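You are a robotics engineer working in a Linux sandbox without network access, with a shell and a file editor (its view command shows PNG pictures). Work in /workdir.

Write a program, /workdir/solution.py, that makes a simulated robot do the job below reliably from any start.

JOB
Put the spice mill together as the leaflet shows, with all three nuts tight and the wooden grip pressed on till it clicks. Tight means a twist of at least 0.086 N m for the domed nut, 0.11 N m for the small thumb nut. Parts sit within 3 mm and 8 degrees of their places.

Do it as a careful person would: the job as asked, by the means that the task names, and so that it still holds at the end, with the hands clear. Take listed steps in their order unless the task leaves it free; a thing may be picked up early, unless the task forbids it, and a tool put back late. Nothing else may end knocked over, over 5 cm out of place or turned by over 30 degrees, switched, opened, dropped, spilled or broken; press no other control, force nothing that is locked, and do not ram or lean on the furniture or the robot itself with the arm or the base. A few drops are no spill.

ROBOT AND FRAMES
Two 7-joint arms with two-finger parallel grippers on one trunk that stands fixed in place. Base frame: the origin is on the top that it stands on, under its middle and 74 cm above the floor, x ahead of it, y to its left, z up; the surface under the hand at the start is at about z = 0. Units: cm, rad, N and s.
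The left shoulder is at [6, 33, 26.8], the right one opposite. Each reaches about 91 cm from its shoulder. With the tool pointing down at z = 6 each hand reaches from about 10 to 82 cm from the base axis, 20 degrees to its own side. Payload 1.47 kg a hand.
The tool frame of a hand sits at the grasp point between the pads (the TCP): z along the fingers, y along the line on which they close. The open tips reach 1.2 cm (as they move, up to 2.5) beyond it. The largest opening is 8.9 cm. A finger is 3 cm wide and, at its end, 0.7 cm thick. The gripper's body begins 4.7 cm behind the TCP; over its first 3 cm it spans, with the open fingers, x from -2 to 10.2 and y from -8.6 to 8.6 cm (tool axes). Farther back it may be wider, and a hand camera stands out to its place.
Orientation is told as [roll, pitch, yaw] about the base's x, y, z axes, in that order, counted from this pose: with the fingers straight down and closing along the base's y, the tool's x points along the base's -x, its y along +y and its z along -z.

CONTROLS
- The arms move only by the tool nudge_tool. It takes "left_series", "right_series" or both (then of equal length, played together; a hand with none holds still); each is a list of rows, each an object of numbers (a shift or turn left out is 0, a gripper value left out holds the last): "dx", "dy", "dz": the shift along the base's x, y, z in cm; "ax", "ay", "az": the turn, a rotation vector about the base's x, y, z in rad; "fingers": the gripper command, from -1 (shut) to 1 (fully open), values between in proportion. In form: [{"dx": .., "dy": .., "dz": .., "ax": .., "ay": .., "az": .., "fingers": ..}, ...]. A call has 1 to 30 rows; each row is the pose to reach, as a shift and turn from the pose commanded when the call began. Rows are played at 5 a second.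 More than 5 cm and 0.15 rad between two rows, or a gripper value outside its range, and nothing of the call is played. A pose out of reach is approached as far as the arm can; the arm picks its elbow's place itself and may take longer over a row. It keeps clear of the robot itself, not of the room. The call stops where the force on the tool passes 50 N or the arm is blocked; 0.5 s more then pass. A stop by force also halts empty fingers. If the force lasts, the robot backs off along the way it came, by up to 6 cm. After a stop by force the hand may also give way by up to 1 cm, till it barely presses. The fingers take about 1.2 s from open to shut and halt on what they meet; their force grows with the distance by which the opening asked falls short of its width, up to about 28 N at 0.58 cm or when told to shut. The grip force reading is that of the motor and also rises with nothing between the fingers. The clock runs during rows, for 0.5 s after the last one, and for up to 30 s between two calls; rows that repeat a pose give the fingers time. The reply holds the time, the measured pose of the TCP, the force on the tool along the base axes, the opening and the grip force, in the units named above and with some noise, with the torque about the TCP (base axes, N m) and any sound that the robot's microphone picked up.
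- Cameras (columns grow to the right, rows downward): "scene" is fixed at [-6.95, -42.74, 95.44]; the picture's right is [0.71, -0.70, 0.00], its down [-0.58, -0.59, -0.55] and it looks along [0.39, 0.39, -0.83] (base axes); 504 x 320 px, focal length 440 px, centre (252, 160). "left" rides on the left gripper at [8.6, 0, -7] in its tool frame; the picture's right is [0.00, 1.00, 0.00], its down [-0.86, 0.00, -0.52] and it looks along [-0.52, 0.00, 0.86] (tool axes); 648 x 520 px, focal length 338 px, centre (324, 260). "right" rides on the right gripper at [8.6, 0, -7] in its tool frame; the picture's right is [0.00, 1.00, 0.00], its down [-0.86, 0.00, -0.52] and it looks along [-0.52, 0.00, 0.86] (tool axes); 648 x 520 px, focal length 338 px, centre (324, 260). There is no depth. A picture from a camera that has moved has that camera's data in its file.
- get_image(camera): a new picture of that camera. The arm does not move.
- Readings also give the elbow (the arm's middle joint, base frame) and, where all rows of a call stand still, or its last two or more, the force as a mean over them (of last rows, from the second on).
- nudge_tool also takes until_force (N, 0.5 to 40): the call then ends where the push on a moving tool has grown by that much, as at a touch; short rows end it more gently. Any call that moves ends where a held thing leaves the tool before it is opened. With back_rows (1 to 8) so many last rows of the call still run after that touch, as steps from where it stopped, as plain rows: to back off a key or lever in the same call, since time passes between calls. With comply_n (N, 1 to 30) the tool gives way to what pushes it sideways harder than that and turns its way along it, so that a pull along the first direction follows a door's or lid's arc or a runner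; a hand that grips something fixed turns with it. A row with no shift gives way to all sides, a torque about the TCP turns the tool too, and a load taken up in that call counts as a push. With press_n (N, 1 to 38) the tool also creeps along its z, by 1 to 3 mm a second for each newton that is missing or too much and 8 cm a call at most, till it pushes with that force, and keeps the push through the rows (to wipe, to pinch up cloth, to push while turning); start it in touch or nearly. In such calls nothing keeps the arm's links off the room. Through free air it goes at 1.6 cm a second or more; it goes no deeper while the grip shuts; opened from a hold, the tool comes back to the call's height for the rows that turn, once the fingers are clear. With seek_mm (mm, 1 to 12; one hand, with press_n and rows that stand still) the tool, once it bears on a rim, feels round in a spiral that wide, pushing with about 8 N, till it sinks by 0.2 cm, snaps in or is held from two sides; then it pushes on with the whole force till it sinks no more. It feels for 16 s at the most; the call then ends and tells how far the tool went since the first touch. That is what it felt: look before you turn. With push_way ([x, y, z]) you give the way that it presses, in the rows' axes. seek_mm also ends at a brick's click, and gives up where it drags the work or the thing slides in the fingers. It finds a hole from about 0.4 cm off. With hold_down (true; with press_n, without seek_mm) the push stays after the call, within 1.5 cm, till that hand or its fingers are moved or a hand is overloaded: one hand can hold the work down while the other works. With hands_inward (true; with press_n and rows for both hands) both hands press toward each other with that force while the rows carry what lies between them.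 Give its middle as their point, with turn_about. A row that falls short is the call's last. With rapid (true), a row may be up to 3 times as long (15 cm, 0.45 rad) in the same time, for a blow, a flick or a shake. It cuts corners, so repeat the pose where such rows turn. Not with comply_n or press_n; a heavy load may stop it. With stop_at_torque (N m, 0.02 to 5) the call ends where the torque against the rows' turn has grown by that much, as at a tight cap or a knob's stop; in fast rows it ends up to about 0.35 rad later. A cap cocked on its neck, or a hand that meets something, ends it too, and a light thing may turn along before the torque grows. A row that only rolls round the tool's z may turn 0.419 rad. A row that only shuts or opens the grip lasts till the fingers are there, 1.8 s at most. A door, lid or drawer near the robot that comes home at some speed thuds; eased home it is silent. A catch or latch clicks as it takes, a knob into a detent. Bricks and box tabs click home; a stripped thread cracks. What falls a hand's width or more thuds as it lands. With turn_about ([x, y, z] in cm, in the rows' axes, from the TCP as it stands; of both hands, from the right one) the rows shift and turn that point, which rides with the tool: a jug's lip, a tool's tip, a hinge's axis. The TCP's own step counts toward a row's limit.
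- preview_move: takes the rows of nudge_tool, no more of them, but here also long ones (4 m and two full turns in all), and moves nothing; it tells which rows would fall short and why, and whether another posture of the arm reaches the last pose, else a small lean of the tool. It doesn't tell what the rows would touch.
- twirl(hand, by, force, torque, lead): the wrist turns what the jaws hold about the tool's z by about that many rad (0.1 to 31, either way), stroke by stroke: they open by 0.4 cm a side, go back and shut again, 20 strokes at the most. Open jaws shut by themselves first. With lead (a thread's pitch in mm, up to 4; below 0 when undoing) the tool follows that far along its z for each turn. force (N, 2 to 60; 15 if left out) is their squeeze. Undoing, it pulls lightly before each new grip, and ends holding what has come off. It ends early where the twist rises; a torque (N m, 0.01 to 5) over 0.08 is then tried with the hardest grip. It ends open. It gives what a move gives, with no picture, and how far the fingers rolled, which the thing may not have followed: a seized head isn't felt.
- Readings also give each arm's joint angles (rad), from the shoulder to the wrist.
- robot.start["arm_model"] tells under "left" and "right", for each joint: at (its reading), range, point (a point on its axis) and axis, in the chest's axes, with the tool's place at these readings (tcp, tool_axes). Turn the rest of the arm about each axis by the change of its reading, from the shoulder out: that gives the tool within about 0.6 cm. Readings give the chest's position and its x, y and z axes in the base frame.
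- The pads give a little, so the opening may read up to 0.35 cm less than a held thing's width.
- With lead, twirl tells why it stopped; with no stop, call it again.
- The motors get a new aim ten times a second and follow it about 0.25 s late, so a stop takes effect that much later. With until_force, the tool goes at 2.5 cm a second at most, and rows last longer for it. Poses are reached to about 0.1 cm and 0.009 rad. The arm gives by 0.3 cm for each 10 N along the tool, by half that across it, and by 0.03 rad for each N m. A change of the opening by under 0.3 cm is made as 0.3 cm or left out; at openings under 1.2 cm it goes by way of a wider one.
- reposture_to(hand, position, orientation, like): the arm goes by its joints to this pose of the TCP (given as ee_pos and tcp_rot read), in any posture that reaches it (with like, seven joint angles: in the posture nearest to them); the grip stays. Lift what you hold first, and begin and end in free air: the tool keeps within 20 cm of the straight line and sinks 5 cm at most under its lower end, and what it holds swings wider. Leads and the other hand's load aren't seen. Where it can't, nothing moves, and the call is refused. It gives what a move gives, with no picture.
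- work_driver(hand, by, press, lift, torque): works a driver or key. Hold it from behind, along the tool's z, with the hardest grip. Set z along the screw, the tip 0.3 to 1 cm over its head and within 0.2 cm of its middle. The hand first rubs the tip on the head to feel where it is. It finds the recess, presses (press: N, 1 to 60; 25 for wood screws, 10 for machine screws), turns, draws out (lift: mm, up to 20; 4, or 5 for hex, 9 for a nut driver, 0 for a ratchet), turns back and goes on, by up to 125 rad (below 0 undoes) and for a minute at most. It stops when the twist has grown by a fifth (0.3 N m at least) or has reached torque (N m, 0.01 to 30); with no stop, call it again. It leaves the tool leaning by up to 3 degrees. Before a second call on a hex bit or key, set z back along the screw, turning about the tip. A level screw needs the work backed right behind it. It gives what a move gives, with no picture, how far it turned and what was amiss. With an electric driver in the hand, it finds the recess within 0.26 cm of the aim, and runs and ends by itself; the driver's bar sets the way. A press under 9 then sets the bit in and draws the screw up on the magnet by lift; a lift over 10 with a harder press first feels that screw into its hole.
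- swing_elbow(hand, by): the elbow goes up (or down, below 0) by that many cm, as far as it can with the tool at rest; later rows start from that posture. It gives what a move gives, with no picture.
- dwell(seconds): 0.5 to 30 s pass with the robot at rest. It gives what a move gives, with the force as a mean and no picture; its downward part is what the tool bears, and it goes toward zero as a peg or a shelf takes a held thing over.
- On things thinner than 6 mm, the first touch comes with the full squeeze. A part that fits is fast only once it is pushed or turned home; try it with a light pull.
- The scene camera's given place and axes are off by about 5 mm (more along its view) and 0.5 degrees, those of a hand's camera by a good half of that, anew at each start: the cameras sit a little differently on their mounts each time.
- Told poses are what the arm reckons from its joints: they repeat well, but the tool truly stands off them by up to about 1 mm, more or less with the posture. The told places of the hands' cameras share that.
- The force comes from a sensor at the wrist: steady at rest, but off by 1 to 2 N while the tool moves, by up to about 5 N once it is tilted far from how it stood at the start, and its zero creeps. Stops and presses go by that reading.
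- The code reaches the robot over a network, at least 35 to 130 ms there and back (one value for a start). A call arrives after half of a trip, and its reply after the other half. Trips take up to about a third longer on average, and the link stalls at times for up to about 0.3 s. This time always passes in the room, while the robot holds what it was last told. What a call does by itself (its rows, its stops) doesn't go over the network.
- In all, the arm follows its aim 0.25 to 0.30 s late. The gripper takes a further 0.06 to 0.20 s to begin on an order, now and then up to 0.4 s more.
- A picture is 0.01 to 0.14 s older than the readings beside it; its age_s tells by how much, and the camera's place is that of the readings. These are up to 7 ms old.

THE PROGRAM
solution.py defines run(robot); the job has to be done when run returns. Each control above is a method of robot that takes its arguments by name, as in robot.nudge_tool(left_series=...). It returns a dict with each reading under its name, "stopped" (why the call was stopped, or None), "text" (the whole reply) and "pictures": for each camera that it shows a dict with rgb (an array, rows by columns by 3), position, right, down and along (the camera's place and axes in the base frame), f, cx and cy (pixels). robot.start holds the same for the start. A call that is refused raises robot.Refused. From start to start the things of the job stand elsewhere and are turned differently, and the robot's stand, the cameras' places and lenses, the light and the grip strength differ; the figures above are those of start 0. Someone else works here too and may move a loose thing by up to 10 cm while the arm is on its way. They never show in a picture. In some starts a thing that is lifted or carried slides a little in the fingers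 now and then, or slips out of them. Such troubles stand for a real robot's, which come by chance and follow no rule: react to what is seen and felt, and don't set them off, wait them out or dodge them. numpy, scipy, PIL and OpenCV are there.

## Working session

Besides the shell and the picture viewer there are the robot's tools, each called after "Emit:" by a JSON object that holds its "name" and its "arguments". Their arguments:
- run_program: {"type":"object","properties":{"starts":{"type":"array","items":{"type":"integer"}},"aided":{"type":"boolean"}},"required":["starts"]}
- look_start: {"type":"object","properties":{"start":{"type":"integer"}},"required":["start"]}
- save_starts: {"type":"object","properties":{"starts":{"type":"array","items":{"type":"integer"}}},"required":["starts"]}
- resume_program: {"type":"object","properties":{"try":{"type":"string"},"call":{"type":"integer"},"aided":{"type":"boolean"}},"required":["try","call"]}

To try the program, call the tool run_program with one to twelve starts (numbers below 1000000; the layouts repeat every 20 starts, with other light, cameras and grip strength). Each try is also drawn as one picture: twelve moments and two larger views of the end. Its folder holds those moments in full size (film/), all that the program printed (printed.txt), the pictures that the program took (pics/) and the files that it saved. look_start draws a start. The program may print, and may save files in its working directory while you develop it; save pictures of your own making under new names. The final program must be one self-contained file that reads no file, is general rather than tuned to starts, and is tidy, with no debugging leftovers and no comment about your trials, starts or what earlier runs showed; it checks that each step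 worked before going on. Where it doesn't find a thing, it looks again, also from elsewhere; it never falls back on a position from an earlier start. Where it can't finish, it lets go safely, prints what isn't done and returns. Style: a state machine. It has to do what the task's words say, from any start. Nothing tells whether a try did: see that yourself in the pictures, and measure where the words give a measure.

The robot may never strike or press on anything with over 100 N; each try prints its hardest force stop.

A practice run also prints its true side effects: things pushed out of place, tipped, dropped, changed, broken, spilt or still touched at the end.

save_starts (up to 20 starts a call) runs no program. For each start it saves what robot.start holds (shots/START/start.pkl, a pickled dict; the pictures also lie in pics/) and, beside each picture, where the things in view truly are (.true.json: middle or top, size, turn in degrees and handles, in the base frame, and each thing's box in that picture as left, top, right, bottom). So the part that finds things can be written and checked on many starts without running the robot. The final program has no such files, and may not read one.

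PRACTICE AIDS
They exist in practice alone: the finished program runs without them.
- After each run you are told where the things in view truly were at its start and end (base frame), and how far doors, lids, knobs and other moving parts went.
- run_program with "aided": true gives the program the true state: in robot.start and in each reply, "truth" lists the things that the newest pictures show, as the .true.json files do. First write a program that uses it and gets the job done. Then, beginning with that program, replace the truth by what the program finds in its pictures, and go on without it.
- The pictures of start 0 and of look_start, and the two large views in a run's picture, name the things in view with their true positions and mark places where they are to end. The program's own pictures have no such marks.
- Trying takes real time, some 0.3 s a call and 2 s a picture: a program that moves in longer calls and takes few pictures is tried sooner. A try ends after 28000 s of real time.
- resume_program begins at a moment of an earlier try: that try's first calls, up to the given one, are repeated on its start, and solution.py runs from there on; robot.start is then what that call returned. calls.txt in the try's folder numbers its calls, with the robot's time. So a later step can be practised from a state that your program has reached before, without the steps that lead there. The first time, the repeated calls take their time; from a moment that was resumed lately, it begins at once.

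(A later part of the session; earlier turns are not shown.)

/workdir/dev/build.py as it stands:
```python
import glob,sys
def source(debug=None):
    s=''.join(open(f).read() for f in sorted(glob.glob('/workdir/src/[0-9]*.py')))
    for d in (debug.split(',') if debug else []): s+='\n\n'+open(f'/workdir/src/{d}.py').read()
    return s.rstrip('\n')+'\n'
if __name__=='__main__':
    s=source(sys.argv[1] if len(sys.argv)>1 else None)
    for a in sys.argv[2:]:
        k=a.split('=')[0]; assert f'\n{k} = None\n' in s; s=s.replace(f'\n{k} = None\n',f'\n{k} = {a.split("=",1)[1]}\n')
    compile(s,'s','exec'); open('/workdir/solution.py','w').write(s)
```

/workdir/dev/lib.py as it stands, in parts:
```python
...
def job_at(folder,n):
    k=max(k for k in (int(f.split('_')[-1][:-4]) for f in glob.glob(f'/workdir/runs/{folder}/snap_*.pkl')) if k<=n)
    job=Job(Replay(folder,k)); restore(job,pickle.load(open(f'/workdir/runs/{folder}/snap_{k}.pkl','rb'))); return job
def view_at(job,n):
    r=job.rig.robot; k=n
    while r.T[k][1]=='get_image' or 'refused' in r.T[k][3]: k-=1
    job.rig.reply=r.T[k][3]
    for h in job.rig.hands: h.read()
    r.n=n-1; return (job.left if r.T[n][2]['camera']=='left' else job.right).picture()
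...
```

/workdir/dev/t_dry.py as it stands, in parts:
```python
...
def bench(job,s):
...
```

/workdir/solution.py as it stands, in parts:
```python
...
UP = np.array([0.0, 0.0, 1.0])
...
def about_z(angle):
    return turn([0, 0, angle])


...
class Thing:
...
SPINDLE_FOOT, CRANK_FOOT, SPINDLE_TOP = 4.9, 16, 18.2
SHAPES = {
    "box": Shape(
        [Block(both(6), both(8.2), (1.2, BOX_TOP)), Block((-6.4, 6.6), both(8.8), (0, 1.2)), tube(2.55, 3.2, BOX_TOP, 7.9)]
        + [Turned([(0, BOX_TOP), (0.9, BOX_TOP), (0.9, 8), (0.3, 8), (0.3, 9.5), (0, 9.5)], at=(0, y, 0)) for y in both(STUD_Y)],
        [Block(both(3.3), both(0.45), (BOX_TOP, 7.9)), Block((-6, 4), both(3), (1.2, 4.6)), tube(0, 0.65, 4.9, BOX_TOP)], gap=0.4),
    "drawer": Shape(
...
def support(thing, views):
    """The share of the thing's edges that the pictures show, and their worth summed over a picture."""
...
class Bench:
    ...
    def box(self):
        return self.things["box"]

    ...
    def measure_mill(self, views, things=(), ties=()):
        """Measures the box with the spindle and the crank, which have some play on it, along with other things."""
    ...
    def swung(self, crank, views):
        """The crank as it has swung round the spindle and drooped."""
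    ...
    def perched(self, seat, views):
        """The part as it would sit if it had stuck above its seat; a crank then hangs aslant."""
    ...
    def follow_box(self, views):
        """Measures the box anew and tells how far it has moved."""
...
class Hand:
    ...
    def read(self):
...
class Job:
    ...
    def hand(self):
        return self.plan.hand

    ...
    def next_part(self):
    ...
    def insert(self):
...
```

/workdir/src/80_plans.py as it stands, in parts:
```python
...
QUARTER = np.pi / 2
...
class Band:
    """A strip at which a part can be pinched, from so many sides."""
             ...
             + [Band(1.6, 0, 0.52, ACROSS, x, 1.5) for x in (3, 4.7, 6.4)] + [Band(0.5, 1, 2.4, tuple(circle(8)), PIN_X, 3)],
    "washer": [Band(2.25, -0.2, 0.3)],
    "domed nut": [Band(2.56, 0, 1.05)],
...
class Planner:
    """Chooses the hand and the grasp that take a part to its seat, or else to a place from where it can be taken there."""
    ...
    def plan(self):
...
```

```bash
cd /workdir; awk '/GRASP washer/{p=1} /FIND washer/{p=0} p' runs/043_start167/log.txt | cut -c1-210; grep -n "=> GRASP\|STOP" runs/043_start167/log.txt | cut -c1-230
```

```text
[719 1454s] GRASP washer
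    720 r 4  p 21.61,-7.86,15.96 r 0.00,-0.28,2.79 w 0.57 F -1.1,0.5,-0.8 Tz -0.010
    721 r reposture_to  p 34.95,-32.31,24.01 r -0.10,-0.13,2.52 w 0.57 F -1.2,0.8,-1.2 Tz -0.030
    722 r reposture_to  p 19.99,-55.01,31.99 r 0.00,0.00,2.15 w 0.57 F -1.0,0.6,-0.8 Tz 0.000
    723 l reposture_to  p 40.06,28.52,28.14 r -0.07,0.09,-2.23 w 0.00 F 0.3,-0.1,-1.0 Tz 0.000
    724 l reposture_to  p 18.92,-7.05,22.01 r -0.00,-0.00,-2.35 w 0.00 F 0.3,-0.2,-0.9 Tz -0.010
    725 l 9  p 18.95,-6.98,6.25 r 0.00,0.00,-2.35 w 0.00 F 0.2,-0.3,-0.9 Tz 0.000
    726 l 2  p 18.95,-6.98,6.25 r 0.00,0.00,-2.35 w 2.88 F 0.4,-0.2,-1.0 Tz 0.000
    727 pic left
    728 l 3 until_force=20 p 19.05,-7.02,6.37 r 0.00,0.00,-2.35 w 2.88 F 0.5,-0.6,-1.3 Tz -0.010
    729 l 15 until_force=4 p 18.91,-7.04,2.62 r 0.00,0.00,-2.36 w 2.88 F 0.4,-0.2,-0.8 Tz -0.010
    730 l 10 until_force=2 p 18.93,-7.07,2.51 r 0.00,0.00,-2.36 w 2.88 F 0.4,-0.3,-0.9 Tz -0.010 STOP stopped in row 5 (left hand): the force on the tool changed 
    731 l 2  p 18.93,-7.07,2.54 r 0.00,0.00,-2.36 w 2.29 F 0.3,-0.1,0.2 Tz -0.010
    732 l 11 until_force=12 p 18.88,-7.00,5.94 r 0.00,0.00,-2.36 w 2.29 F 0.6,-0.3,-1.1 Tz -0.010
  => SET_DOWN cpu 0.2 washer at [18.92 -6.97  3.55] tilt 0 yaw -0 | err [-0.08  0.13  3.35] tilt 0 yaw 0
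[732 1481s] SET_DOWN washer
    733 l reposture_to  p 16.99,3.93,7.58 r 0.00,-0.00,-2.36 w 2.29 F 0.6,-0.7,-0.8 Tz 0.000
    734 l 30 until_force=2.5 p 16.96,3.98,2.54 r 0.00,0.00,-2.36 w 2.29 F 0.5,-0.5,-0.8 Tz -0.010 STOP stopped in row 28 (left hand): the force on the tool changed
    735 l 2  p 16.96,3.98,2.53 r 0.00,0.00,-2.36 w 3.49 F 0.4,-0.3,-0.9 Tz 0.000
    736 l 5  p 16.93,4.00,7.55 r 0.00,0.00,-2.36 w 3.49 F 0.1,-0.5,-0.6 Tz -0.010
  => FIND cpu 0.0 washer at [17.    4.    0.15] tilt 0 yaw 0 | err [-2.   11.1  -0.05] tilt 0 yaw 0
[743 1502s] GRASP washer
    744 l 4  p 19.13,5.82,15.99 r -0.00,-0.28,-2.44 w 0.61 F 0.7,-0.6,-1.6 Tz -0.050
    745 l reposture_to  p 35.14,30.38,23.93 r 0.12,-0.12,-2.35 w 0.61 F 0.3,-0.5,-1.1 Tz -0.010
    746 l reposture_to  p 19.95,55.01,31.99 r 0.00,0.00,-2.15 w 0.61 F 0.3,-0.2,-1.0 Tz 0.000
    747 r 3  p 20.04,-54.97,34.03 r 0.00,0.00,2.15 w 0.57 F -0.8,0.2,-0.8 Tz 0.000
    748 r reposture_to  p 42.77,-31.16,18.77 r 0.09,0.16,2.08 w 0.57 F -0.6,0.2,-1.0 Tz 0.030
    749 r reposture_to  p 16.90,4.04,34.04 r -0.01,-0.00,2.09 w 0.57 F -0.6,0.4,-1.0 Tz 0.000
    750 r 14  p 17.00,4.00,6.31 r 0.00,0.00,2.09 w 0.57 F -0.9,0.9,-0.7 Tz 0.010
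    751 r 2  p 17.00,4.00,6.31 r 0.00,0.00,2.09 w 2.88 F -0.8,0.9,-0.8 Tz 0.010
    752 pic right
    753 r 3 until_force=20 p 16.96,4.12,6.31 r 0.00,0.00,2.09 w 2.88 F -0.6,0.6,-0.8 Tz 0.010
    754 r 15 until_force=4 p 16.93,4.01,2.60 r 0.01,0.00,2.09 w 2.88 F -0.4,0.3,-1.2 Tz 0.010
    755 r 10 until_force=2 p 17.00,4.11,2.52 r 0.00,0.00,2.09 w 2.88 F -0.6,0.8,-0.1 Tz 0.010 STOP stopped in row 3 (right hand): the force on the tool changed
    756 r 2  p 17.03,4.10,2.77 r 0.00,0.00,2.10 w 0.00 F -1.5,-0.8,2.1 Tz 0.010 STOP stopped in row 2 (right hand): the held thing left the tool;
  => TROUBLE the fingers did not close on the washer cpu 0.3 washer at [16.98  4.06  0.15] tilt 0 yaw -0 | err [-0.02  0.06 -0.05] tilt 0 yaw 1
[756 1529s] RECOVER washer
    757 r 2  p 17.04,4.14,2.82 r 0.00,0.00,2.10 w 0.76 F -1.4,0.4,0.7 Tz 0.010
    758 r 11 until_force=8 p 17.09,4.17,7.75 r 0.00,0.00,2.10 w 0.80 F -0.7,0.5,-1.6 Tz 0.000
  => FIND cpu 0.0 washer at [16.98  4.06  0.15] tilt 0 yaw -0 | err [-0.02  0.06 -0.05] tilt 0 yaw 1
[763 1538s] GRASP washer
    764 r reposture_to  p 17.88,4.61,6.36 r -0.00,0.00,0.78 w 0.57 F -0.7,0.5,-0.7 Tz 0.010
    765 r 2  p 17.88,4.60,6.36 r -0.00,0.00,0.78 w 2.88 F -0.8,0.5,-1.0 Tz 0.010
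    766 pic right
    767 r 3 until_force=20 p 17.89,4.67,6.23 r 0.00,-0.00,0.79 w 2.88 F -1.3,0.3,-0.6 Tz 0.000
    768 r 15 until_force=4 p 17.85,4.59,2.66 r 0.00,-0.00,0.79 w 2.88 F -1.0,0.6,-1.0 Tz 0.000
    769 r 11 until_force=2 p 17.85,4.58,2.53 r 0.00,-0.00,0.79 w 2.88 F -0.8,0.4,-0.3 Tz 0.010 STOP stopped in row 5 (right hand): the force on the tool changed
    770 r 2  p 17.85,4.59,2.55 r 0.00,-0.00,0.79 w 2.29 F -1.0,0.4,0.3 Tz 0.010
    771 r 11 until_force=12 p 17.84,4.56,6.03 r 0.00,-0.00,0.79 w 2.29 F -1.0,0.5,-1.4 Tz 0.000
  => SET_DOWN cpu 0.1 washer at [17.88  4.6   3.63] tilt 0 yaw 0 | err [-0.02 -0.    3.43] tilt 0 yaw 7
[771 1557s] SET_DOWN washer
    772 r 14  p 17.84,4.55,33.95 r 0.00,-0.00,0.79 w 2.29 F -0.6,0.1,-1.2 Tz 0.000
    773 r reposture_to  p 32.27,-4.36,17.85 r -0.01,0.02,-2.39 w 2.29 F -0.8,0.7,-1.0 Tz 0.000
    774 r reposture_to  p 32.93,-19.05,34.02 r -0.01,0.00,0.78 w 2.29 F -0.8,0.6,-1.0 Tz 0.000
    775 r 13  p 32.95,-19.07,8.32 r 0.00,-0.01,0.79 w 2.29 F -0.6,0.3,-1.1 Tz 0.010
    776 r 30 until_force=2.5 p 33.04,-19.06,3.35 r 0.00,-0.01,0.78 w 2.29 F -1.1,0.7,-0.1 Tz 0.000 STOP stopped in row 27 (right hand): the force on the tool change
    777 r 2  p 33.03,-19.06,3.34 r 0.00,-0.01,0.78 w 3.49 F -1.0,0.5,-0.6 Tz 0.000
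    778 r 4  p 33.02,-19.02,8.35 r 0.00,-0.01,0.78 w 3.49 F -0.5,0.6,-1.4 Tz 0.000
  => FIND cpu 0.1 washer at [ 33.   -19.     0.95] tilt 0 yaw 0 | err [ 15.1  -23.6    0.75] tilt 0 yaw 7
[785 1592s] GRASP washer
    786 r 6  p 31.63,-16.62,21.99 r -0.00,-0.28,-1.05 w 0.57 F -0.8,0.7,-1.4 Tz 0.030
    787 r reposture_to  p 33.08,-18.98,22.06 r -0.00,0.00,1.57 w 0.57 F -1.2,0.0,-1.1 Tz 0.000
    788 r 8  p 33.03,-18.95,7.01 r 0.00,-0.00,1.57 w 0.57 F -0.7,0.6,-0.7 Tz 0.000
    789 r 2  p 33.02,-18.95,7.00 r 0.00,-0.00,1.57 w 2.83 F -0.9,0.5,-0.9 Tz 0.000
    790 pic right
    791 r 3 until_force=20 p 33.11,-19.01,7.12 r 0.00,-0.00,1.57 w 2.83 F -0.5,0.7,-1.2 Tz 0.000
    792 r 15 until_force=4 p 33.02,-19.00,3.46 r 0.00,-0.00,1.57 w 2.83 F -1.0,0.2,-1.0 Tz 0.000
    793 r 11 until_force=2 p 33.04,-18.95,3.33 r 0.00,-0.00,1.57 w 2.83 F -0.9,0.8,-1.0 Tz 0.010 STOP stopped in row 5 (right hand): the force on the tool changed
    794 r 2  p 33.05,-18.95,3.35 r -0.00,-0.00,1.57 w 2.29 F -0.4,0.6,-0.5 Tz 0.010
    795 r 11 until_force=12 p 32.96,-18.96,6.81 r -0.00,-0.00,1.57 w 2.29 F -0.6,0.2,-1.3 Tz 0.000
  => SET_DOWN cpu 0.1 washer at [ 32.96 -18.98   4.41] tilt 0 yaw 0 | err [-0.04  0.02  3.41] tilt 0 yaw 8
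[795 1615s] SET_DOWN washer
    796 r reposture_to  p 33.05,-19.03,8.36 r 0.00,-0.00,1.57 w 2.29 F -1.0,0.6,-1.3 Tz 0.000
    797 r 30 until_force=2.5 p 33.04,-18.95,3.33 r 0.00,-0.00,1.57 w 2.29 F -0.5,0.1,-0.3 Tz 0.000 STOP stopped in row 28 (right hand): the force on the tool change
    798 r 2  p 33.04,-18.95,3.32 r 0.00,-0.00,1.57 w 3.49 F -0.3,0.2,-1.0 Tz 0.000
    799 r 5  p 32.99,-18.95,8.35 r -0.00,-0.00,1.57 w 3.49 F -0.3,0.7,-1.2 Tz -0.010
  => FIND cpu 0.0 washer at [ 33.   -19.     0.95] tilt 0 yaw 0 | err [ 0.    0.   -0.05] tilt 0 yaw 8
[806 1636s] GRASP washer
    807 r 7  p 31.62,-16.66,22.01 r 0.00,-0.27,-1.04 w 0.57 F -0.7,0.4,-1.0 Tz 0.030
    808 r reposture_to  p 32.92,-18.94,22.03 r -0.00,0.00,2.88 w 0.57 F -1.0,0.8,-0.9 Tz 0.000
    809 r 8  p 32.93,-18.94,7.12 r 0.00,0.00,2.88 w 0.57 F -1.2,0.4,-0.9 Tz 0.000
    810 r 2  p 32.93,-18.94,7.12 r 0.00,0.00,2.88 w 2.96 F -1.1,0.4,-1.1 Tz 0.000
    811 pic right
    812 r 3 until_force=20 p 33.01,-19.01,7.10 r 0.00,0.00,2.88 w 2.96 F -0.9,0.1,-0.7 Tz 0.000
    813 r 15 until_force=4 p 32.97,-18.94,3.40 r 0.00,0.00,2.88 w 2.96 F -0.4,-0.1,-0.8 Tz 0.010
    814 r 10 until_force=2 p 32.97,-18.95,3.29 r 0.00,0.00,2.88 w 2.96 F 0.0,0.3,-0.8 Tz 0.000 STOP stopped in row 3 (right hand): the force on the tool changed
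    815 r 2  p 32.97,-18.94,3.32 r -0.00,0.00,2.88 w 2.12 F -0.5,0.5,-0.2 Tz 0.000
    816 r 11 until_force=12 p 32.92,-18.91,6.87 r -0.00,0.00,2.88 w 2.12 F -0.6,0.4,-1.1 Tz -0.010
  => SET_DOWN cpu 0.1 washer at [ 32.9 -18.9   4.5] tilt 0 yaw -0 | err [-0.1  0.1  3.5] tilt 0 yaw 8
[816 1658s] SET_DOWN washer
    817 r reposture_to  p 32.03,-25.04,8.38 r 0.00,0.00,2.88 w 2.12 F -0.8,0.4,-1.2 Tz 0.000
    818 r 30 until_force=2.5 p 32.05,-25.01,3.34 r 0.00,0.00,2.88 w 2.12 F -0.9,0.5,-0.5 Tz 0.000 STOP stopped in row 28 (right hand): the force on the tool change
    819 r 2  p 32.05,-25.01,3.34 r 0.00,0.00,2.88 w 3.36 F -0.9,0.2,-0.9 Tz 0.000
    820 r 5  p 32.02,-25.00,8.35 r -0.00,0.00,2.88 w 3.36 F -0.8,0.4,-1.3 Tz 0.000
  => FIND cpu 0.0 washer at [ 32.   -25.     0.95] tilt 0 yaw 0 | err [-1.   -6.   -0.05] tilt 0 yaw 8
[825 1674s] GRASP washer
    826 r reposture_to  p 32.07,-25.10,7.06 r 0.00,0.00,-1.57 w 0.53 F -1.1,0.1,-0.8 Tz 0.000
    827 r 2  p 32.09,-25.09,7.09 r 0.00,0.00,-1.57 w 2.92 F -1.0,0.1,-0.8 Tz 0.000
    828 pic right
    829 r 3 until_force=20 p 32.08,-25.09,7.09 r 0.00,0.00,-1.57 w 2.92 F -1.2,0.3,-0.9 Tz 0.000
    830 r 15 until_force=4 p 32.17,-25.17,3.49 r 0.00,0.00,-1.57 w 2.92 F -1.2,0.3,-0.8 Tz 0.000
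    831 r 11 until_force=2 p 32.17,-25.16,3.29 r 0.00,0.00,-1.57 w 2.92 F -0.8,0.3,-1.3 Tz 0.000 STOP stopped in row 5 (right hand): the force on the tool changed
    832 r 2  p 32.18,-25.15,3.31 r 0.00,0.00,-1.57 w 2.29 F -0.8,0.2,-0.4 Tz -0.010
    833 r 11 until_force=12 p 32.17,-25.16,6.84 r 0.00,0.00,-1.57 w 2.29 F -1.0,0.1,-1.2 Tz 0.000
  => SET_DOWN cpu 0.1 washer at [ 32.17 -25.13   4.47] tilt 0 yaw 0 | err [ 0.07 -0.13  3.47] tilt 0 yaw 8
[833 1692s] SET_DOWN washer
    834 r reposture_to  p 32.01,-25.03,8.28 r 0.00,0.00,-1.57 w 2.29 F -1.0,0.3,-1.4 Tz -0.010
    835 r 30 until_force=2.5 p 32.04,-25.05,3.35 r 0.00,0.00,-1.57 w 2.29 F -1.1,0.3,-0.3 Tz 0.000 STOP stopped in row 27 (right hand): the force on the tool change
    836 r 2  p 32.04,-25.05,3.35 r 0.00,0.00,-1.57 w 3.49 F -0.8,0.1,-1.1 Tz 0.000
    837 r 5  p 31.93,-25.08,8.35 r 0.00,0.00,-1.57 w 3.49 F -0.8,0.6,-1.3 Tz 0.000
  => FIND cpu 0.0 washer at [ 32.   -25.     0.95] tilt 0 yaw 0 | err [-0.1   0.   -0.05] tilt 0 yaw 8
[842 1707s] GRASP washer
    843 r reposture_to  p 32.05,-24.94,7.13 r -0.00,0.00,-1.04 w 0.57 F -1.3,0.1,-0.8 Tz 0.000
    844 r 2  p 32.05,-24.95,7.12 r -0.00,0.00,-1.04 w 2.96 F -1.4,0.1,-0.9 Tz 0.000
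    845 pic right
    846 r 3 until_force=20 p 32.06,-24.95,7.12 r -0.00,0.00,-1.05 w 2.96 F -1.2,0.2,-0.7 Tz 0.000
    847 r 15 until_force=4 p 32.03,-24.93,3.42 r -0.00,0.00,-1.05 w 2.96 F -1.5,0.8,-1.3 Tz 0.000
    848 r 10 until_force=2 p 32.05,-24.95,3.32 r -0.00,0.00,-1.05 w 2.92 F -1.3,0.3,-0.5 Tz 0.000 STOP stopped in row 5 (right hand): the force on the tool changed
    849 r 2  p 32.06,-24.95,3.34 r 0.00,0.00,-1.05 w 2.12 F -0.7,0.4,-0.1 Tz 0.010
    850 r 11 until_force=12 p 32.06,-24.96,6.85 r 0.00,0.00,-1.05 w 2.12 F -1.2,0.6,-1.1 Tz 0.000
  => SET_DOWN cpu 0.1 washer at [ 32.05 -24.94   4.45] tilt 0 yaw -0 | err [ 0.05 -0.04  3.45] tilt 0 yaw 9
[850 1726s] SET_DOWN washer
    851 r 10  p 32.06,-24.92,24.99 r -0.00,0.00,-1.05 w 2.12 F -1.4,0.4,-1.0 Tz 0.000
    852 r reposture_to  p 22.02,-1.01,25.00 r 0.00,0.00,-1.04 w 2.12 F -1.6,0.4,-1.2 Tz 0.000
    853 r 9  p 21.98,-1.07,7.56 r -0.00,-0.00,-1.05 w 2.12 F -0.8,0.2,-0.9 Tz 0.000
    854 r 30 until_force=2.5 p 22.02,-1.03,2.54 r -0.00,-0.00,-1.05 w 2.12 F -1.5,-0.1,-0.7 Tz 0.000 STOP stopped in row 28 (right hand): the force on the tool change
    855 r 2  p 22.02,-1.03,2.53 r -0.00,-0.00,-1.05 w 3.36 F -0.8,0.2,-1.2 Tz 0.000
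    856 r 5  p 22.00,-1.04,7.55 r 0.00,-0.00,-1.05 w 3.36 F -1.1,0.1,-1.7 Tz 0.000
  => FIND cpu 0.1 washer at [22.   -1.    0.15] tilt 0 yaw 0 | err [-10.    23.9   -0.85] tilt 0 yaw 9
[865 1754s] GRASP washer
    866 r 7  p 21.46,-0.82,22.00 r 0.00,-0.08,-0.35 w 0.53 F -1.2,0.6,-1.4 Tz 0.000
    867 r reposture_to  p 37.26,-31.31,27.34 r 0.03,-0.03,-2.25 w 0.53 F -1.5,0.4,-1.2 Tz 0.010
    868 r reposture_to  p 19.94,-54.87,31.94 r -0.00,0.01,2.15 w 0.53 F -1.3,0.8,-1.6 Tz 0.000
    869 l reposture_to  p 38.25,30.83,27.64 r -0.00,-0.00,1.80 w 0.61 F 0.5,-0.1,-0.9 Tz -0.010
    870 l reposture_to  p 21.99,-1.04,21.97 r 0.00,0.00,-0.53 w 0.61 F 0.5,-0.3,-0.8 Tz -0.020
    871 l 9  p 21.99,-0.91,6.34 r -0.00,0.00,-0.52 w 0.61 F 0.8,-0.2,-0.8 Tz -0.010
    872 l 2  p 21.99,-0.90,6.34 r -0.00,0.00,-0.52 w 2.88 F 0.9,-0.2,-0.8 Tz -0.020
    873 pic left
    874 l 3 until_force=20 p 22.01,-1.04,6.33 r -0.00,-0.01,-0.52 w 2.88 F 0.5,0.0,-0.8 Tz -0.010
    875 l 15 until_force=4 p 22.05,-0.98,2.65 r -0.00,-0.01,-0.52 w 2.88 F 0.5,-0.3,-1.1 Tz -0.010
    876 l 11 until_force=2 p 22.03,-0.98,2.52 r -0.00,-0.01,-0.52 w 2.88 F 0.4,-0.2,-1.0 Tz -0.020 STOP stopped in row 3 (left hand): the force on the tool changed 
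    877 l 2  p 22.03,-0.98,2.56 r -0.00,-0.01,-0.52 w 2.29 F 0.6,-0.2,0.1 Tz -0.010
    878 l 11 until_force=12 p 22.02,-1.02,2.73 r -0.01,-0.01,-0.52 w 0.00 F 0.6,-0.5,2.0 Tz -0.010 STOP stopped in row 2 (left hand): the force on the tool passed i
  => TROUBLE the washer slipped out cpu 0.2 washer at [22.03 -1.04  0.32] tilt 0 yaw 0 | err [ 0.03 -0.04  0.12] tilt 0 yaw 8
[878 1781s] RECOVER washer
    879 l 2  p 22.12,-0.95,2.76 r -0.01,-0.01,-0.52 w 0.76 F 1.0,0.4,3.2 Tz -0.020
    880 l 11 until_force=8 p 22.03,-0.95,7.64 r -0.01,-0.01,-0.52 w 0.80 F 0.5,-0.6,-0.9 Tz -0.020
  => FIND cpu 0.0 washer at [22.03 -1.04  0.32] tilt 0 yaw 0 | err [ 0.03 -0.04  0.12] tilt 0 yaw 8
[885 1791s] GRASP washer
    886 l reposture_to  p 20.81,-1.90,6.33 r 0.00,0.00,-0.00 w 0.53 F 0.3,-0.3,-1.1 Tz -0.010
    887 l 2  p 20.80,-1.90,6.32 r 0.00,0.00,0.00 w 2.92 F 0.2,-0.4,-1.0 Tz -0.010
    888 pic left
    889 l 3 until_force=20 p 20.80,-1.90,6.32 r 0.00,0.00,0.00 w 2.92 F 0.4,-0.3,-1.1 Tz -0.010
    890 l 15 until_force=4 p 20.83,-1.84,2.61 r 0.00,0.00,0.00 w 2.92 F 0.6,-0.2,-0.7 Tz -0.010
    891 l 10 until_force=2 p 20.83,-1.87,2.52 r 0.00,0.00,0.00 w 2.92 F 0.8,-0.2,-0.3 Tz -0.020 STOP stopped in row 5 (left hand): the force on the tool changed 
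    892 l 2  p 20.83,-1.89,2.55 r 0.00,0.00,0.00 w 2.29 F 0.9,-0.9,0.0 Tz -0.020
    893 l 11 until_force=12 p 20.81,-1.81,6.00 r 0.00,0.00,0.00 w 2.29 F 0.7,-0.1,-0.9 Tz -0.020
  => SET_DOWN cpu 0.1 washer at [20.8  -1.81  3.6 ] tilt 0 yaw -0 | err [0.1  0.09 3.4 ] tilt 0 yaw -3
[893 1808s] SET_DOWN washer
    894 l reposture_to  p 17.01,11.03,7.49 r -0.00,0.00,0.00 w 2.29 F 1.1,-0.5,-1.1 Tz -0.010
    895 l 30 until_force=2.5 p 16.99,10.98,2.52 r -0.00,0.00,0.00 w 2.29 F 1.0,0.0,-0.3 Tz -0.010 STOP stopped in row 27 (left hand): the force on the tool changed
    896 l 2  p 16.99,10.98,2.52 r -0.00,0.00,0.00 w 3.49 F 0.8,-0.1,-0.8 Tz -0.010
    897 l 5  p 17.00,11.03,7.51 r -0.00,0.00,0.00 w 3.49 F 0.8,-0.2,-0.9 Tz -0.010
  => FIND cpu 0.0 washer at [17.   11.    0.15] tilt 0 yaw 0 | err [-3.7  12.9  -0.05] tilt 0 yaw -3
    898 l 2  p 17.00,11.02,7.50 r -0.00,0.00,0.00 w 4.68 F 0.9,-0.2,-1.0 Tz -0.010
    899 l 6  p 16.97,11.03,16.03 r -0.00,0.00,0.00 w 4.68 F 0.4,-0.5,-1.0 Tz -0.020
    900 l reposture_to  p 32.21,31.72,23.94 r 0.00,0.01,2.07 w 4.68 F 0.5,-0.2,-1.0 Tz -0.020
    901 l reposture_to  p 19.98,55.02,32.00 r 0.01,-0.00,-2.15 w 4.68 F 0.5,-0.2,-0.6 Tz -0.020
12:  => GRASP cpu 1.9 left seat False cost 3.1 x 0.0 SNATCH open 2.9 drop 0.00
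24:    730 l 10 until_force=2 p 18.93,-7.07,2.51 r 0.00,0.00,-2.36 w 2.88 F 0.4,-0.3,-0.9 Tz -0.010 STOP stopped in row 5 (left hand): the force on the tool changed 
30:    734 l 30 until_force=2.5 p 16.96,3.98,2.54 r 0.00,0.00,-2.36 w 2.29 F 0.5,-0.5,-0.8 Tz -0.010 STOP stopped in row 28 (left hand): the force on the tool changed
44:  => GRASP cpu 1.4 right seat False cost 3.0 x 0.0 SNATCH open 2.9 drop 0.00
57:    755 r 10 until_force=2 p 17.00,4.11,2.52 r 0.00,0.00,2.09 w 2.88 F -0.6,0.8,-0.1 Tz 0.010 STOP stopped in row 3 (right hand): the force on the tool changed
58:    756 r 2  p 17.03,4.10,2.77 r 0.00,0.00,2.10 w 0.00 F -1.5,-0.8,2.1 Tz 0.010 STOP stopped in row 2 (right hand): the held thing left the tool;
72:  => GRASP cpu 1.4 right seat False cost 3.0 x 0.0 SNATCH open 2.9 drop 0.00
79:    769 r 11 until_force=2 p 17.85,4.58,2.53 r 0.00,-0.00,0.79 w 2.88 F -0.8,0.4,-0.3 Tz 0.010 STOP stopped in row 5 (right hand): the force on the tool changed
88:    776 r 30 until_force=2.5 p 33.04,-19.06,3.35 r 0.00,-0.01,0.78 w 2.29 F -1.1,0.7,-0.1 Tz 0.000 STOP stopped in row 27 (right hand): the force on the tool change
102:  => GRASP cpu 1.6 right seat False cost 3.2 x 0.0 SNATCH open 2.9 drop 0.00
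111:    793 r 11 until_force=2 p 33.04,-18.95,3.33 r 0.00,-0.00,1.57 w 2.83 F -0.9,0.8,-1.0 Tz 0.010 STOP stopped in row 5 (right hand): the force on the tool changed
117:    797 r 30 until_force=2.5 p 33.04,-18.95,3.33 r 0.00,-0.00,1.57 w 2.29 F -0.5,0.1,-0.3 Tz 0.000 STOP stopped in row 28 (right hand): the force on the tool change
131:  => GRASP cpu 1.5 right seat False cost 3.2 x 0.0 SNATCH open 2.9 drop 0.00
140:    814 r 10 until_force=2 p 32.97,-18.95,3.29 r 0.00,0.00,2.88 w 2.96 F 0.0,0.3,-0.8 Tz 0.000 STOP stopped in row 3 (right hand): the force on the tool changed
146:    818 r 30 until_force=2.5 p 32.05,-25.01,3.34 r 0.00,0.00,2.88 w 2.12 F -0.9,0.5,-0.5 Tz 0.000 STOP stopped in row 28 (right hand): the force on the tool change
158:  => GRASP cpu 1.9 right seat False cost 3.4 x 0.0 SNATCH open 2.9 drop 0.00
165:    831 r 11 until_force=2 p 32.17,-25.16,3.29 r 0.00,0.00,-1.57 w 2.92 F -0.8,0.3,-1.3 Tz 0.000 STOP stopped in row 5 (right hand): the force on the tool changed
171:    835 r 30 until_force=2.5 p 32.04,-25.05,3.35 r 0.00,0.00,-1.57 w 2.29 F -1.1,0.3,-0.3 Tz 0.000 STOP stopped in row 27 (right hand): the force on the tool change
183:  => GRASP cpu 1.9 right seat False cost 3.4 x 0.0 SNATCH open 2.9 drop 0.00
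190:    848 r 10 until_force=2 p 32.05,-24.95,3.32 r -0.00,0.00,-1.05 w 2.92 F -1.3,0.3,-0.5 Tz 0.000 STOP stopped in row 5 (right hand): the force on the tool changed
198:    854 r 30 until_force=2.5 p 22.02,-1.03,2.54 r -0.00,-0.00,-1.05 w 2.12 F -1.5,-0.1,-0.7 Tz 0.000 STOP stopped in row 28 (right hand): the force on the tool change
214:  => GRASP cpu 1.4 left seat False cost 2.9 x 0.0 SNATCH open 2.9 drop 0.00
226:    876 l 11 until_force=2 p 22.03,-0.98,2.52 r -0.00,-0.01,-0.52 w 2.88 F 0.4,-0.2,-1.0 Tz -0.020 STOP stopped in row 3 (left hand): the force on the tool changed 
228:    878 l 11 until_force=12 p 22.02,-1.02,2.73 r -0.01,-0.01,-0.52 w 0.00 F 0.6,-0.5,2.0 Tz -0.010 STOP stopped in row 2 (left hand): the force on the tool passed i
242:  => GRASP cpu 1.4 left seat False cost 2.9 x 0.0 SNATCH open 2.9 drop 0.00
249:    891 l 10 until_force=2 p 20.83,-1.87,2.52 r 0.00,0.00,0.00 w 2.92 F 0.8,-0.2,-0.3 Tz -0.020 STOP stopped in row 5 (left hand): the force on the tool changed 
255:    895 l 30 until_force=2.5 p 16.99,10.98,2.52 r -0.00,0.00,0.00 w 2.29 F 1.0,0.0,-0.3 Tz -0.010 STOP stopped in row 27 (left hand): the force on the tool changed
```

```bash
cd /workdir; export OMP_NUM_THREADS=1 OPENBLAS_NUM_THREADS=1; cp old/solution041.py solution.py; python - <<'E'
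import sys; sys.path.insert(0,'dev'); from ed import *
sub('80_plans.py',[('''"washer": [Band(2.25, -0.2, 0.3)],''','''"washer": [Band(2.25, -0.2, 0.3), Band(2.25, 0.08, 0.3, cost=3)],''')])
E
cat > dev/t_perch.py <<'E'
from lib import *
import re,os
for folder in sys.argv[1:]:
    try:
        log=open(f'/workdir/runs/{folder}/log.txt').read()
    except OSError: continue
    for m in re.finditer(r'\[(\d+) \d+s\] CHECK crank\n((?:    .*\n)*)  => (\w+)',log):
        n=int(m.group(1)); ps=[int(x) for x in re.findall(r'    (\d+) pic',m.group(2))]
        job=job_at(folder,n); job.next_part(); b=job.bench
        views=[view_at(job,k) for k in ps]
        seat=Thing(SHAPES['crank'],b.box.R@about_z(-QUARTER),b.box.t+CRANK_FOOT*UP); b.things['crank']=seat
        b.follow_box(views); b.measure_mill(views)
        seat=Thing(SHAPES['crank'],b.box.R@about_z(-QUARTER),b.box.t+CRANK_FOOT*UP)
        t0=time.process_time(); s,r=b.swung(seat,views),b.perched(seat,views)
        flag=r.t[2]>seat.t[2]+0.45 and support(r,views)[0]>max(support(s,views)[0]+0.08,0.45)
        print(folder,n,m.group(3),'seated %.2f perched %.2f dz %.2f'%(support(s,views)[0],support(r,views)[0],r.t[2]-seat.t[2]),'RAISED' if flag else '','cpu %.1f'%(time.process_time()-t0),flush=True)
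    for m in re.finditer(r'\[(\d+) \d+s\] CHOOSE washer\n  => (.*)',log):
        n=int(m.group(1)); job=job_at(folder,n); job.next_part()
        def show(tag):
            t0=time.process_time(); p=Planner(job.rig,job.step,[]).plan()
            print('   ',tag,p and (p.hand.side,p.to_seat,round(p.cost,1),type(p.pinch).__name__,p.pinch.band.bottom,getattr(p.pinch,'lean',0),getattr(p.pinch,'aside',0),getattr(p.pinch,'depth',0),round(p.goal.drop,2)),'cpu %.1f'%(time.process_time()-t0),flush=True)
        print('    was',m.group(2)[:100]); show('peg')
        job.things['washer']=Thing(SHAPES['washer'],np.eye(3),job.bench.box.t+[-14,6,0]); show('flat')
        break
E
cd dev; nproc; ls -d ../runs/03[78]_* | xargs -n1 basename | timeout 400 xargs -P 6 -n 4 python t_perch.py 2>&1 | cut -c1-170
```

```text
1
038_start156 666 NEXT_PART seated 0.66 perched 0.52 dz 0.40  cpu 1.7
038_start159 603 NEXT_PART seated 0.74 perched 0.73 dz 0.17  cpu 1.8
038_start152 676 NEXT_PART seated 0.71 perched 0.70 dz 0.13  cpu 1.8
038_start166 565 NEXT_PART seated 0.73 perched 0.65 dz 0.34  cpu 1.8
    was GRASP cpu 2.6 right seat True cost 1.6 x 0.0 lean -0.20 aside 0 depth 0.25 open 3.0 drop 0.46
    peg ('right', True, np.float64(1.6), 'Pinch', -0.2, np.float64(-0.19634954084936207), 0, 0.25, np.float64(0.46)) cpu 2.6
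    was GRASP cpu 2.2 right seat True cost 1.7 x 0.0 lean -0.20 aside 0 depth 0.25 open 3.0 drop 0.53
    peg ('right', True, np.float64(1.7), 'Pinch', -0.2, np.float64(-0.19634954084936207), 0, 0.25, np.float64(0.53)) cpu 2.8
    was GRASP cpu 2.6 right seat True cost 1.7 x 0.0 lean -0.20 aside 0 depth 0.25 open 3.0 drop 0.44
    peg ('right', True, np.float64(1.7), 'Pinch', -0.2, np.float64(-0.19634954084936207), 0, 0.25, np.float64(0.44)) cpu 2.7
    was GRASP cpu 2.5 left seat True cost 1.3 x 0.0 lean 0.00 aside 0 depth 0.25 open 3.0 drop 0.50
    peg ('left', True, np.float64(1.3), 'Pinch', -0.2, np.float64(0.0), 0, 0.25, np.float64(0.5)) cpu 3.2
    flat ('left', True, np.float64(4.1), 'Pinch', 0.08, np.float64(0.0), 0.4, 0.15, np.float64(0.14)) cpu 6.1
    flat ('left', True, np.float64(4.2), 'Pinch', 0.08, np.float64(0.0), -1, 0.15, np.float64(0.14)) cpu 7.7
    flat ('left', True, np.float64(4.9), 'Pinch', 0.08, np.float64(0.0), 0, 0.15, np.float64(0.26)) cpu 7.5
038_start158 700 NEXT_PART seated 0.71 perched 0.67 dz 0.31  cpu 1.9
    flat ('left', True, np.float64(3.9), 'Pinch', 0.08, np.float64(0.0), 0, 0.15, np.float64(0.21)) cpu 8.9
038_start153 598 NEXT_PART seated 0.76 perched 0.65 dz 0.37  cpu 1.8
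038_start160 560 NEXT_PART seated 0.79 perched 0.78 dz 0.18  cpu 1.7
    was GRASP cpu 3.2 right seat True cost 2.1 x 0.0 lean -0.39 aside 0 depth 0.25 open 3.0 drop 0.60
    peg ('right', True, np.float64(2.1), 'Pinch', -0.2, np.float64(-0.39269908169872414), 0, 0.25, np.float64(0.6)) cpu 3.1
    was GRASP cpu 2.4 right seat True cost 1.8 x 0.0 lean -0.20 aside 0 depth 0.25 open 3.0 drop 0.55
    peg ('right', True, np.float64(1.8), 'Pinch', -0.2, np.float64(-0.19634954084936207), 0, 0.25, np.float64(0.55)) cpu 2.6
    was GRASP cpu 2.2 right seat True cost 1.8 x 0.0 lean -0.20 aside 0 depth 0.25 open 3.0 drop 0.54
    peg ('right', True, np.float64(1.8), 'Pinch', -0.2, np.float64(-0.19634954084936207), 0, 0.25, np.float64(0.54)) cpu 2.8
    flat ('right', True, np.float64(4.1), 'Pinch', 0.08, np.float64(0.0), 0, 0.05, np.float64(0.08)) cpu 7.9
    flat ('right', True, np.float64(3.3), 'Pinch', 0.08, np.float64(0.0), 0, 0.15, np.float64(0.3)) cpu 12.1
038_start154 586 NEXT_PART seated 0.78 perched 0.70 dz 0.32  cpu 1.7
    was GRASP cpu 2.8 right seat True cost 1.8 x 0.0 lean -0.20 aside 0 depth 0.25 open 3.0 drop 0.56
    peg ('right', True, np.float64(1.8), 'Pinch', -0.2, np.float64(-0.19634954084936207), 0, 0.25, np.float64(0.56)) cpu 2.5
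    flat ('right', True, np.float64(3.7), 'Pinch', 0.08, np.float64(0.0), 0, 0.05, np.float64(0.11)) cpu 15.6
038_start161 570 NEXT_PART seated 0.76 perched 0.77 dz 0.17  cpu 1.6
    was GRASP cpu 2.7 left seat True cost 1.3 x 0.0 lean 0.00 aside 0 depth 0.25 open 3.0 drop 0.49
    peg ('left', True, np.float64(1.3), 'Pinch', -0.2, np.float64(0.0), 0, 0.25, np.float64(0.49)) cpu 2.6
    flat ('left', True, np.float64(4.3), 'Pinch', 0.08, np.float64(0.0), 0, 0.05, np.float64(0.15)) cpu 6.7
    flat ('right', True, np.float64(3.7), 'Pinch', 0.08, np.float64(0.0), 0, 0.05, np.float64(0.13)) cpu 14.5
038_start162 544 NEXT_PART seated 0.77 perched 0.75 dz 0.17  cpu 1.6
    was GRASP cpu 2.0 left seat True cost 1.3 x 0.0 lean 0.00 aside 0 depth 0.4 open 3.0 drop 0.58
    peg ('left', True, np.float64(1.3), 'Pinch', -0.2, np.float64(0.0), 0, 0.4, np.float64(0.58)) cpu 2.5
    flat ('left', True, np.float64(4.3), 'Pinch', 0.08, np.float64(0.0), 1, 0.15, np.float64(0.18)) cpu 6.5
```

```bash
cd /workdir; python dev/build.py; diff old/solution041.py solution.py; grep -n "open(\|pickle\|truth" solution.py; cp solution.py old/solution044.py; cp -r src old/src044; ls runs | grep -E "start(18[2-9]|19[0-9])$"
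```

```text
1130a1131,1139
>     def perched(self, seat, views):
>         """The part as it would sit if it had stuck above its seat; a crank then hangs aslant."""
>         if seat.shape is not SHAPES["crank"]:
>             return best_of([refine(seat.moved(rise * UP), views, (3, 2, 1.5), STANDING) for rise in (0.5, 0.9, 1.3, 1.8, 2.4, 3)], views)
>         ways = [Thing(seat.shape, seat.R @ about_z(swing) @ about_y(droop), seat.t + rise * UP)
>                 for swing, droop, rise in product(np.arange(-6, 7) * 0.1, np.arange(5) * 0.1, (0.6, 1, 1.4, 2))]
>         ways.sort(key=lambda way: -support(way, views)[1])
>         return best_of([refine(way, views, (4, 3, 2, 1.5)) for way in ways[:8]], views)
> 
1508c1517
<     "washer": [Band(2.25, -0.2, 0.3)],
---
>     "washer": [Band(2.25, -0.2, 0.3), Band(2.25, 0.08, 0.3, cost=3)],
1993a2003,2004
>         if name == "washer" and self.bench.ground(name).gap(finger_dots(width) @ R.T + p, 0.2) < 0.4:
>             hand.feel(p - 0.6 * UP, 2, 0.06)  # it is so thin that the fingertips have to slide along what it lies on
2355,2356c2366
<         tie = FREE if step.name == "crank" else STANDING
<         raised = best_of([refine(seat.moved(s * UP), views, (3, 2, 1.5), tie) for s in (0.5, 0.9, 1.3, 1.8, 2.4, 3)], views)
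---
>         raised = self.bench.perched(seat, views)
```

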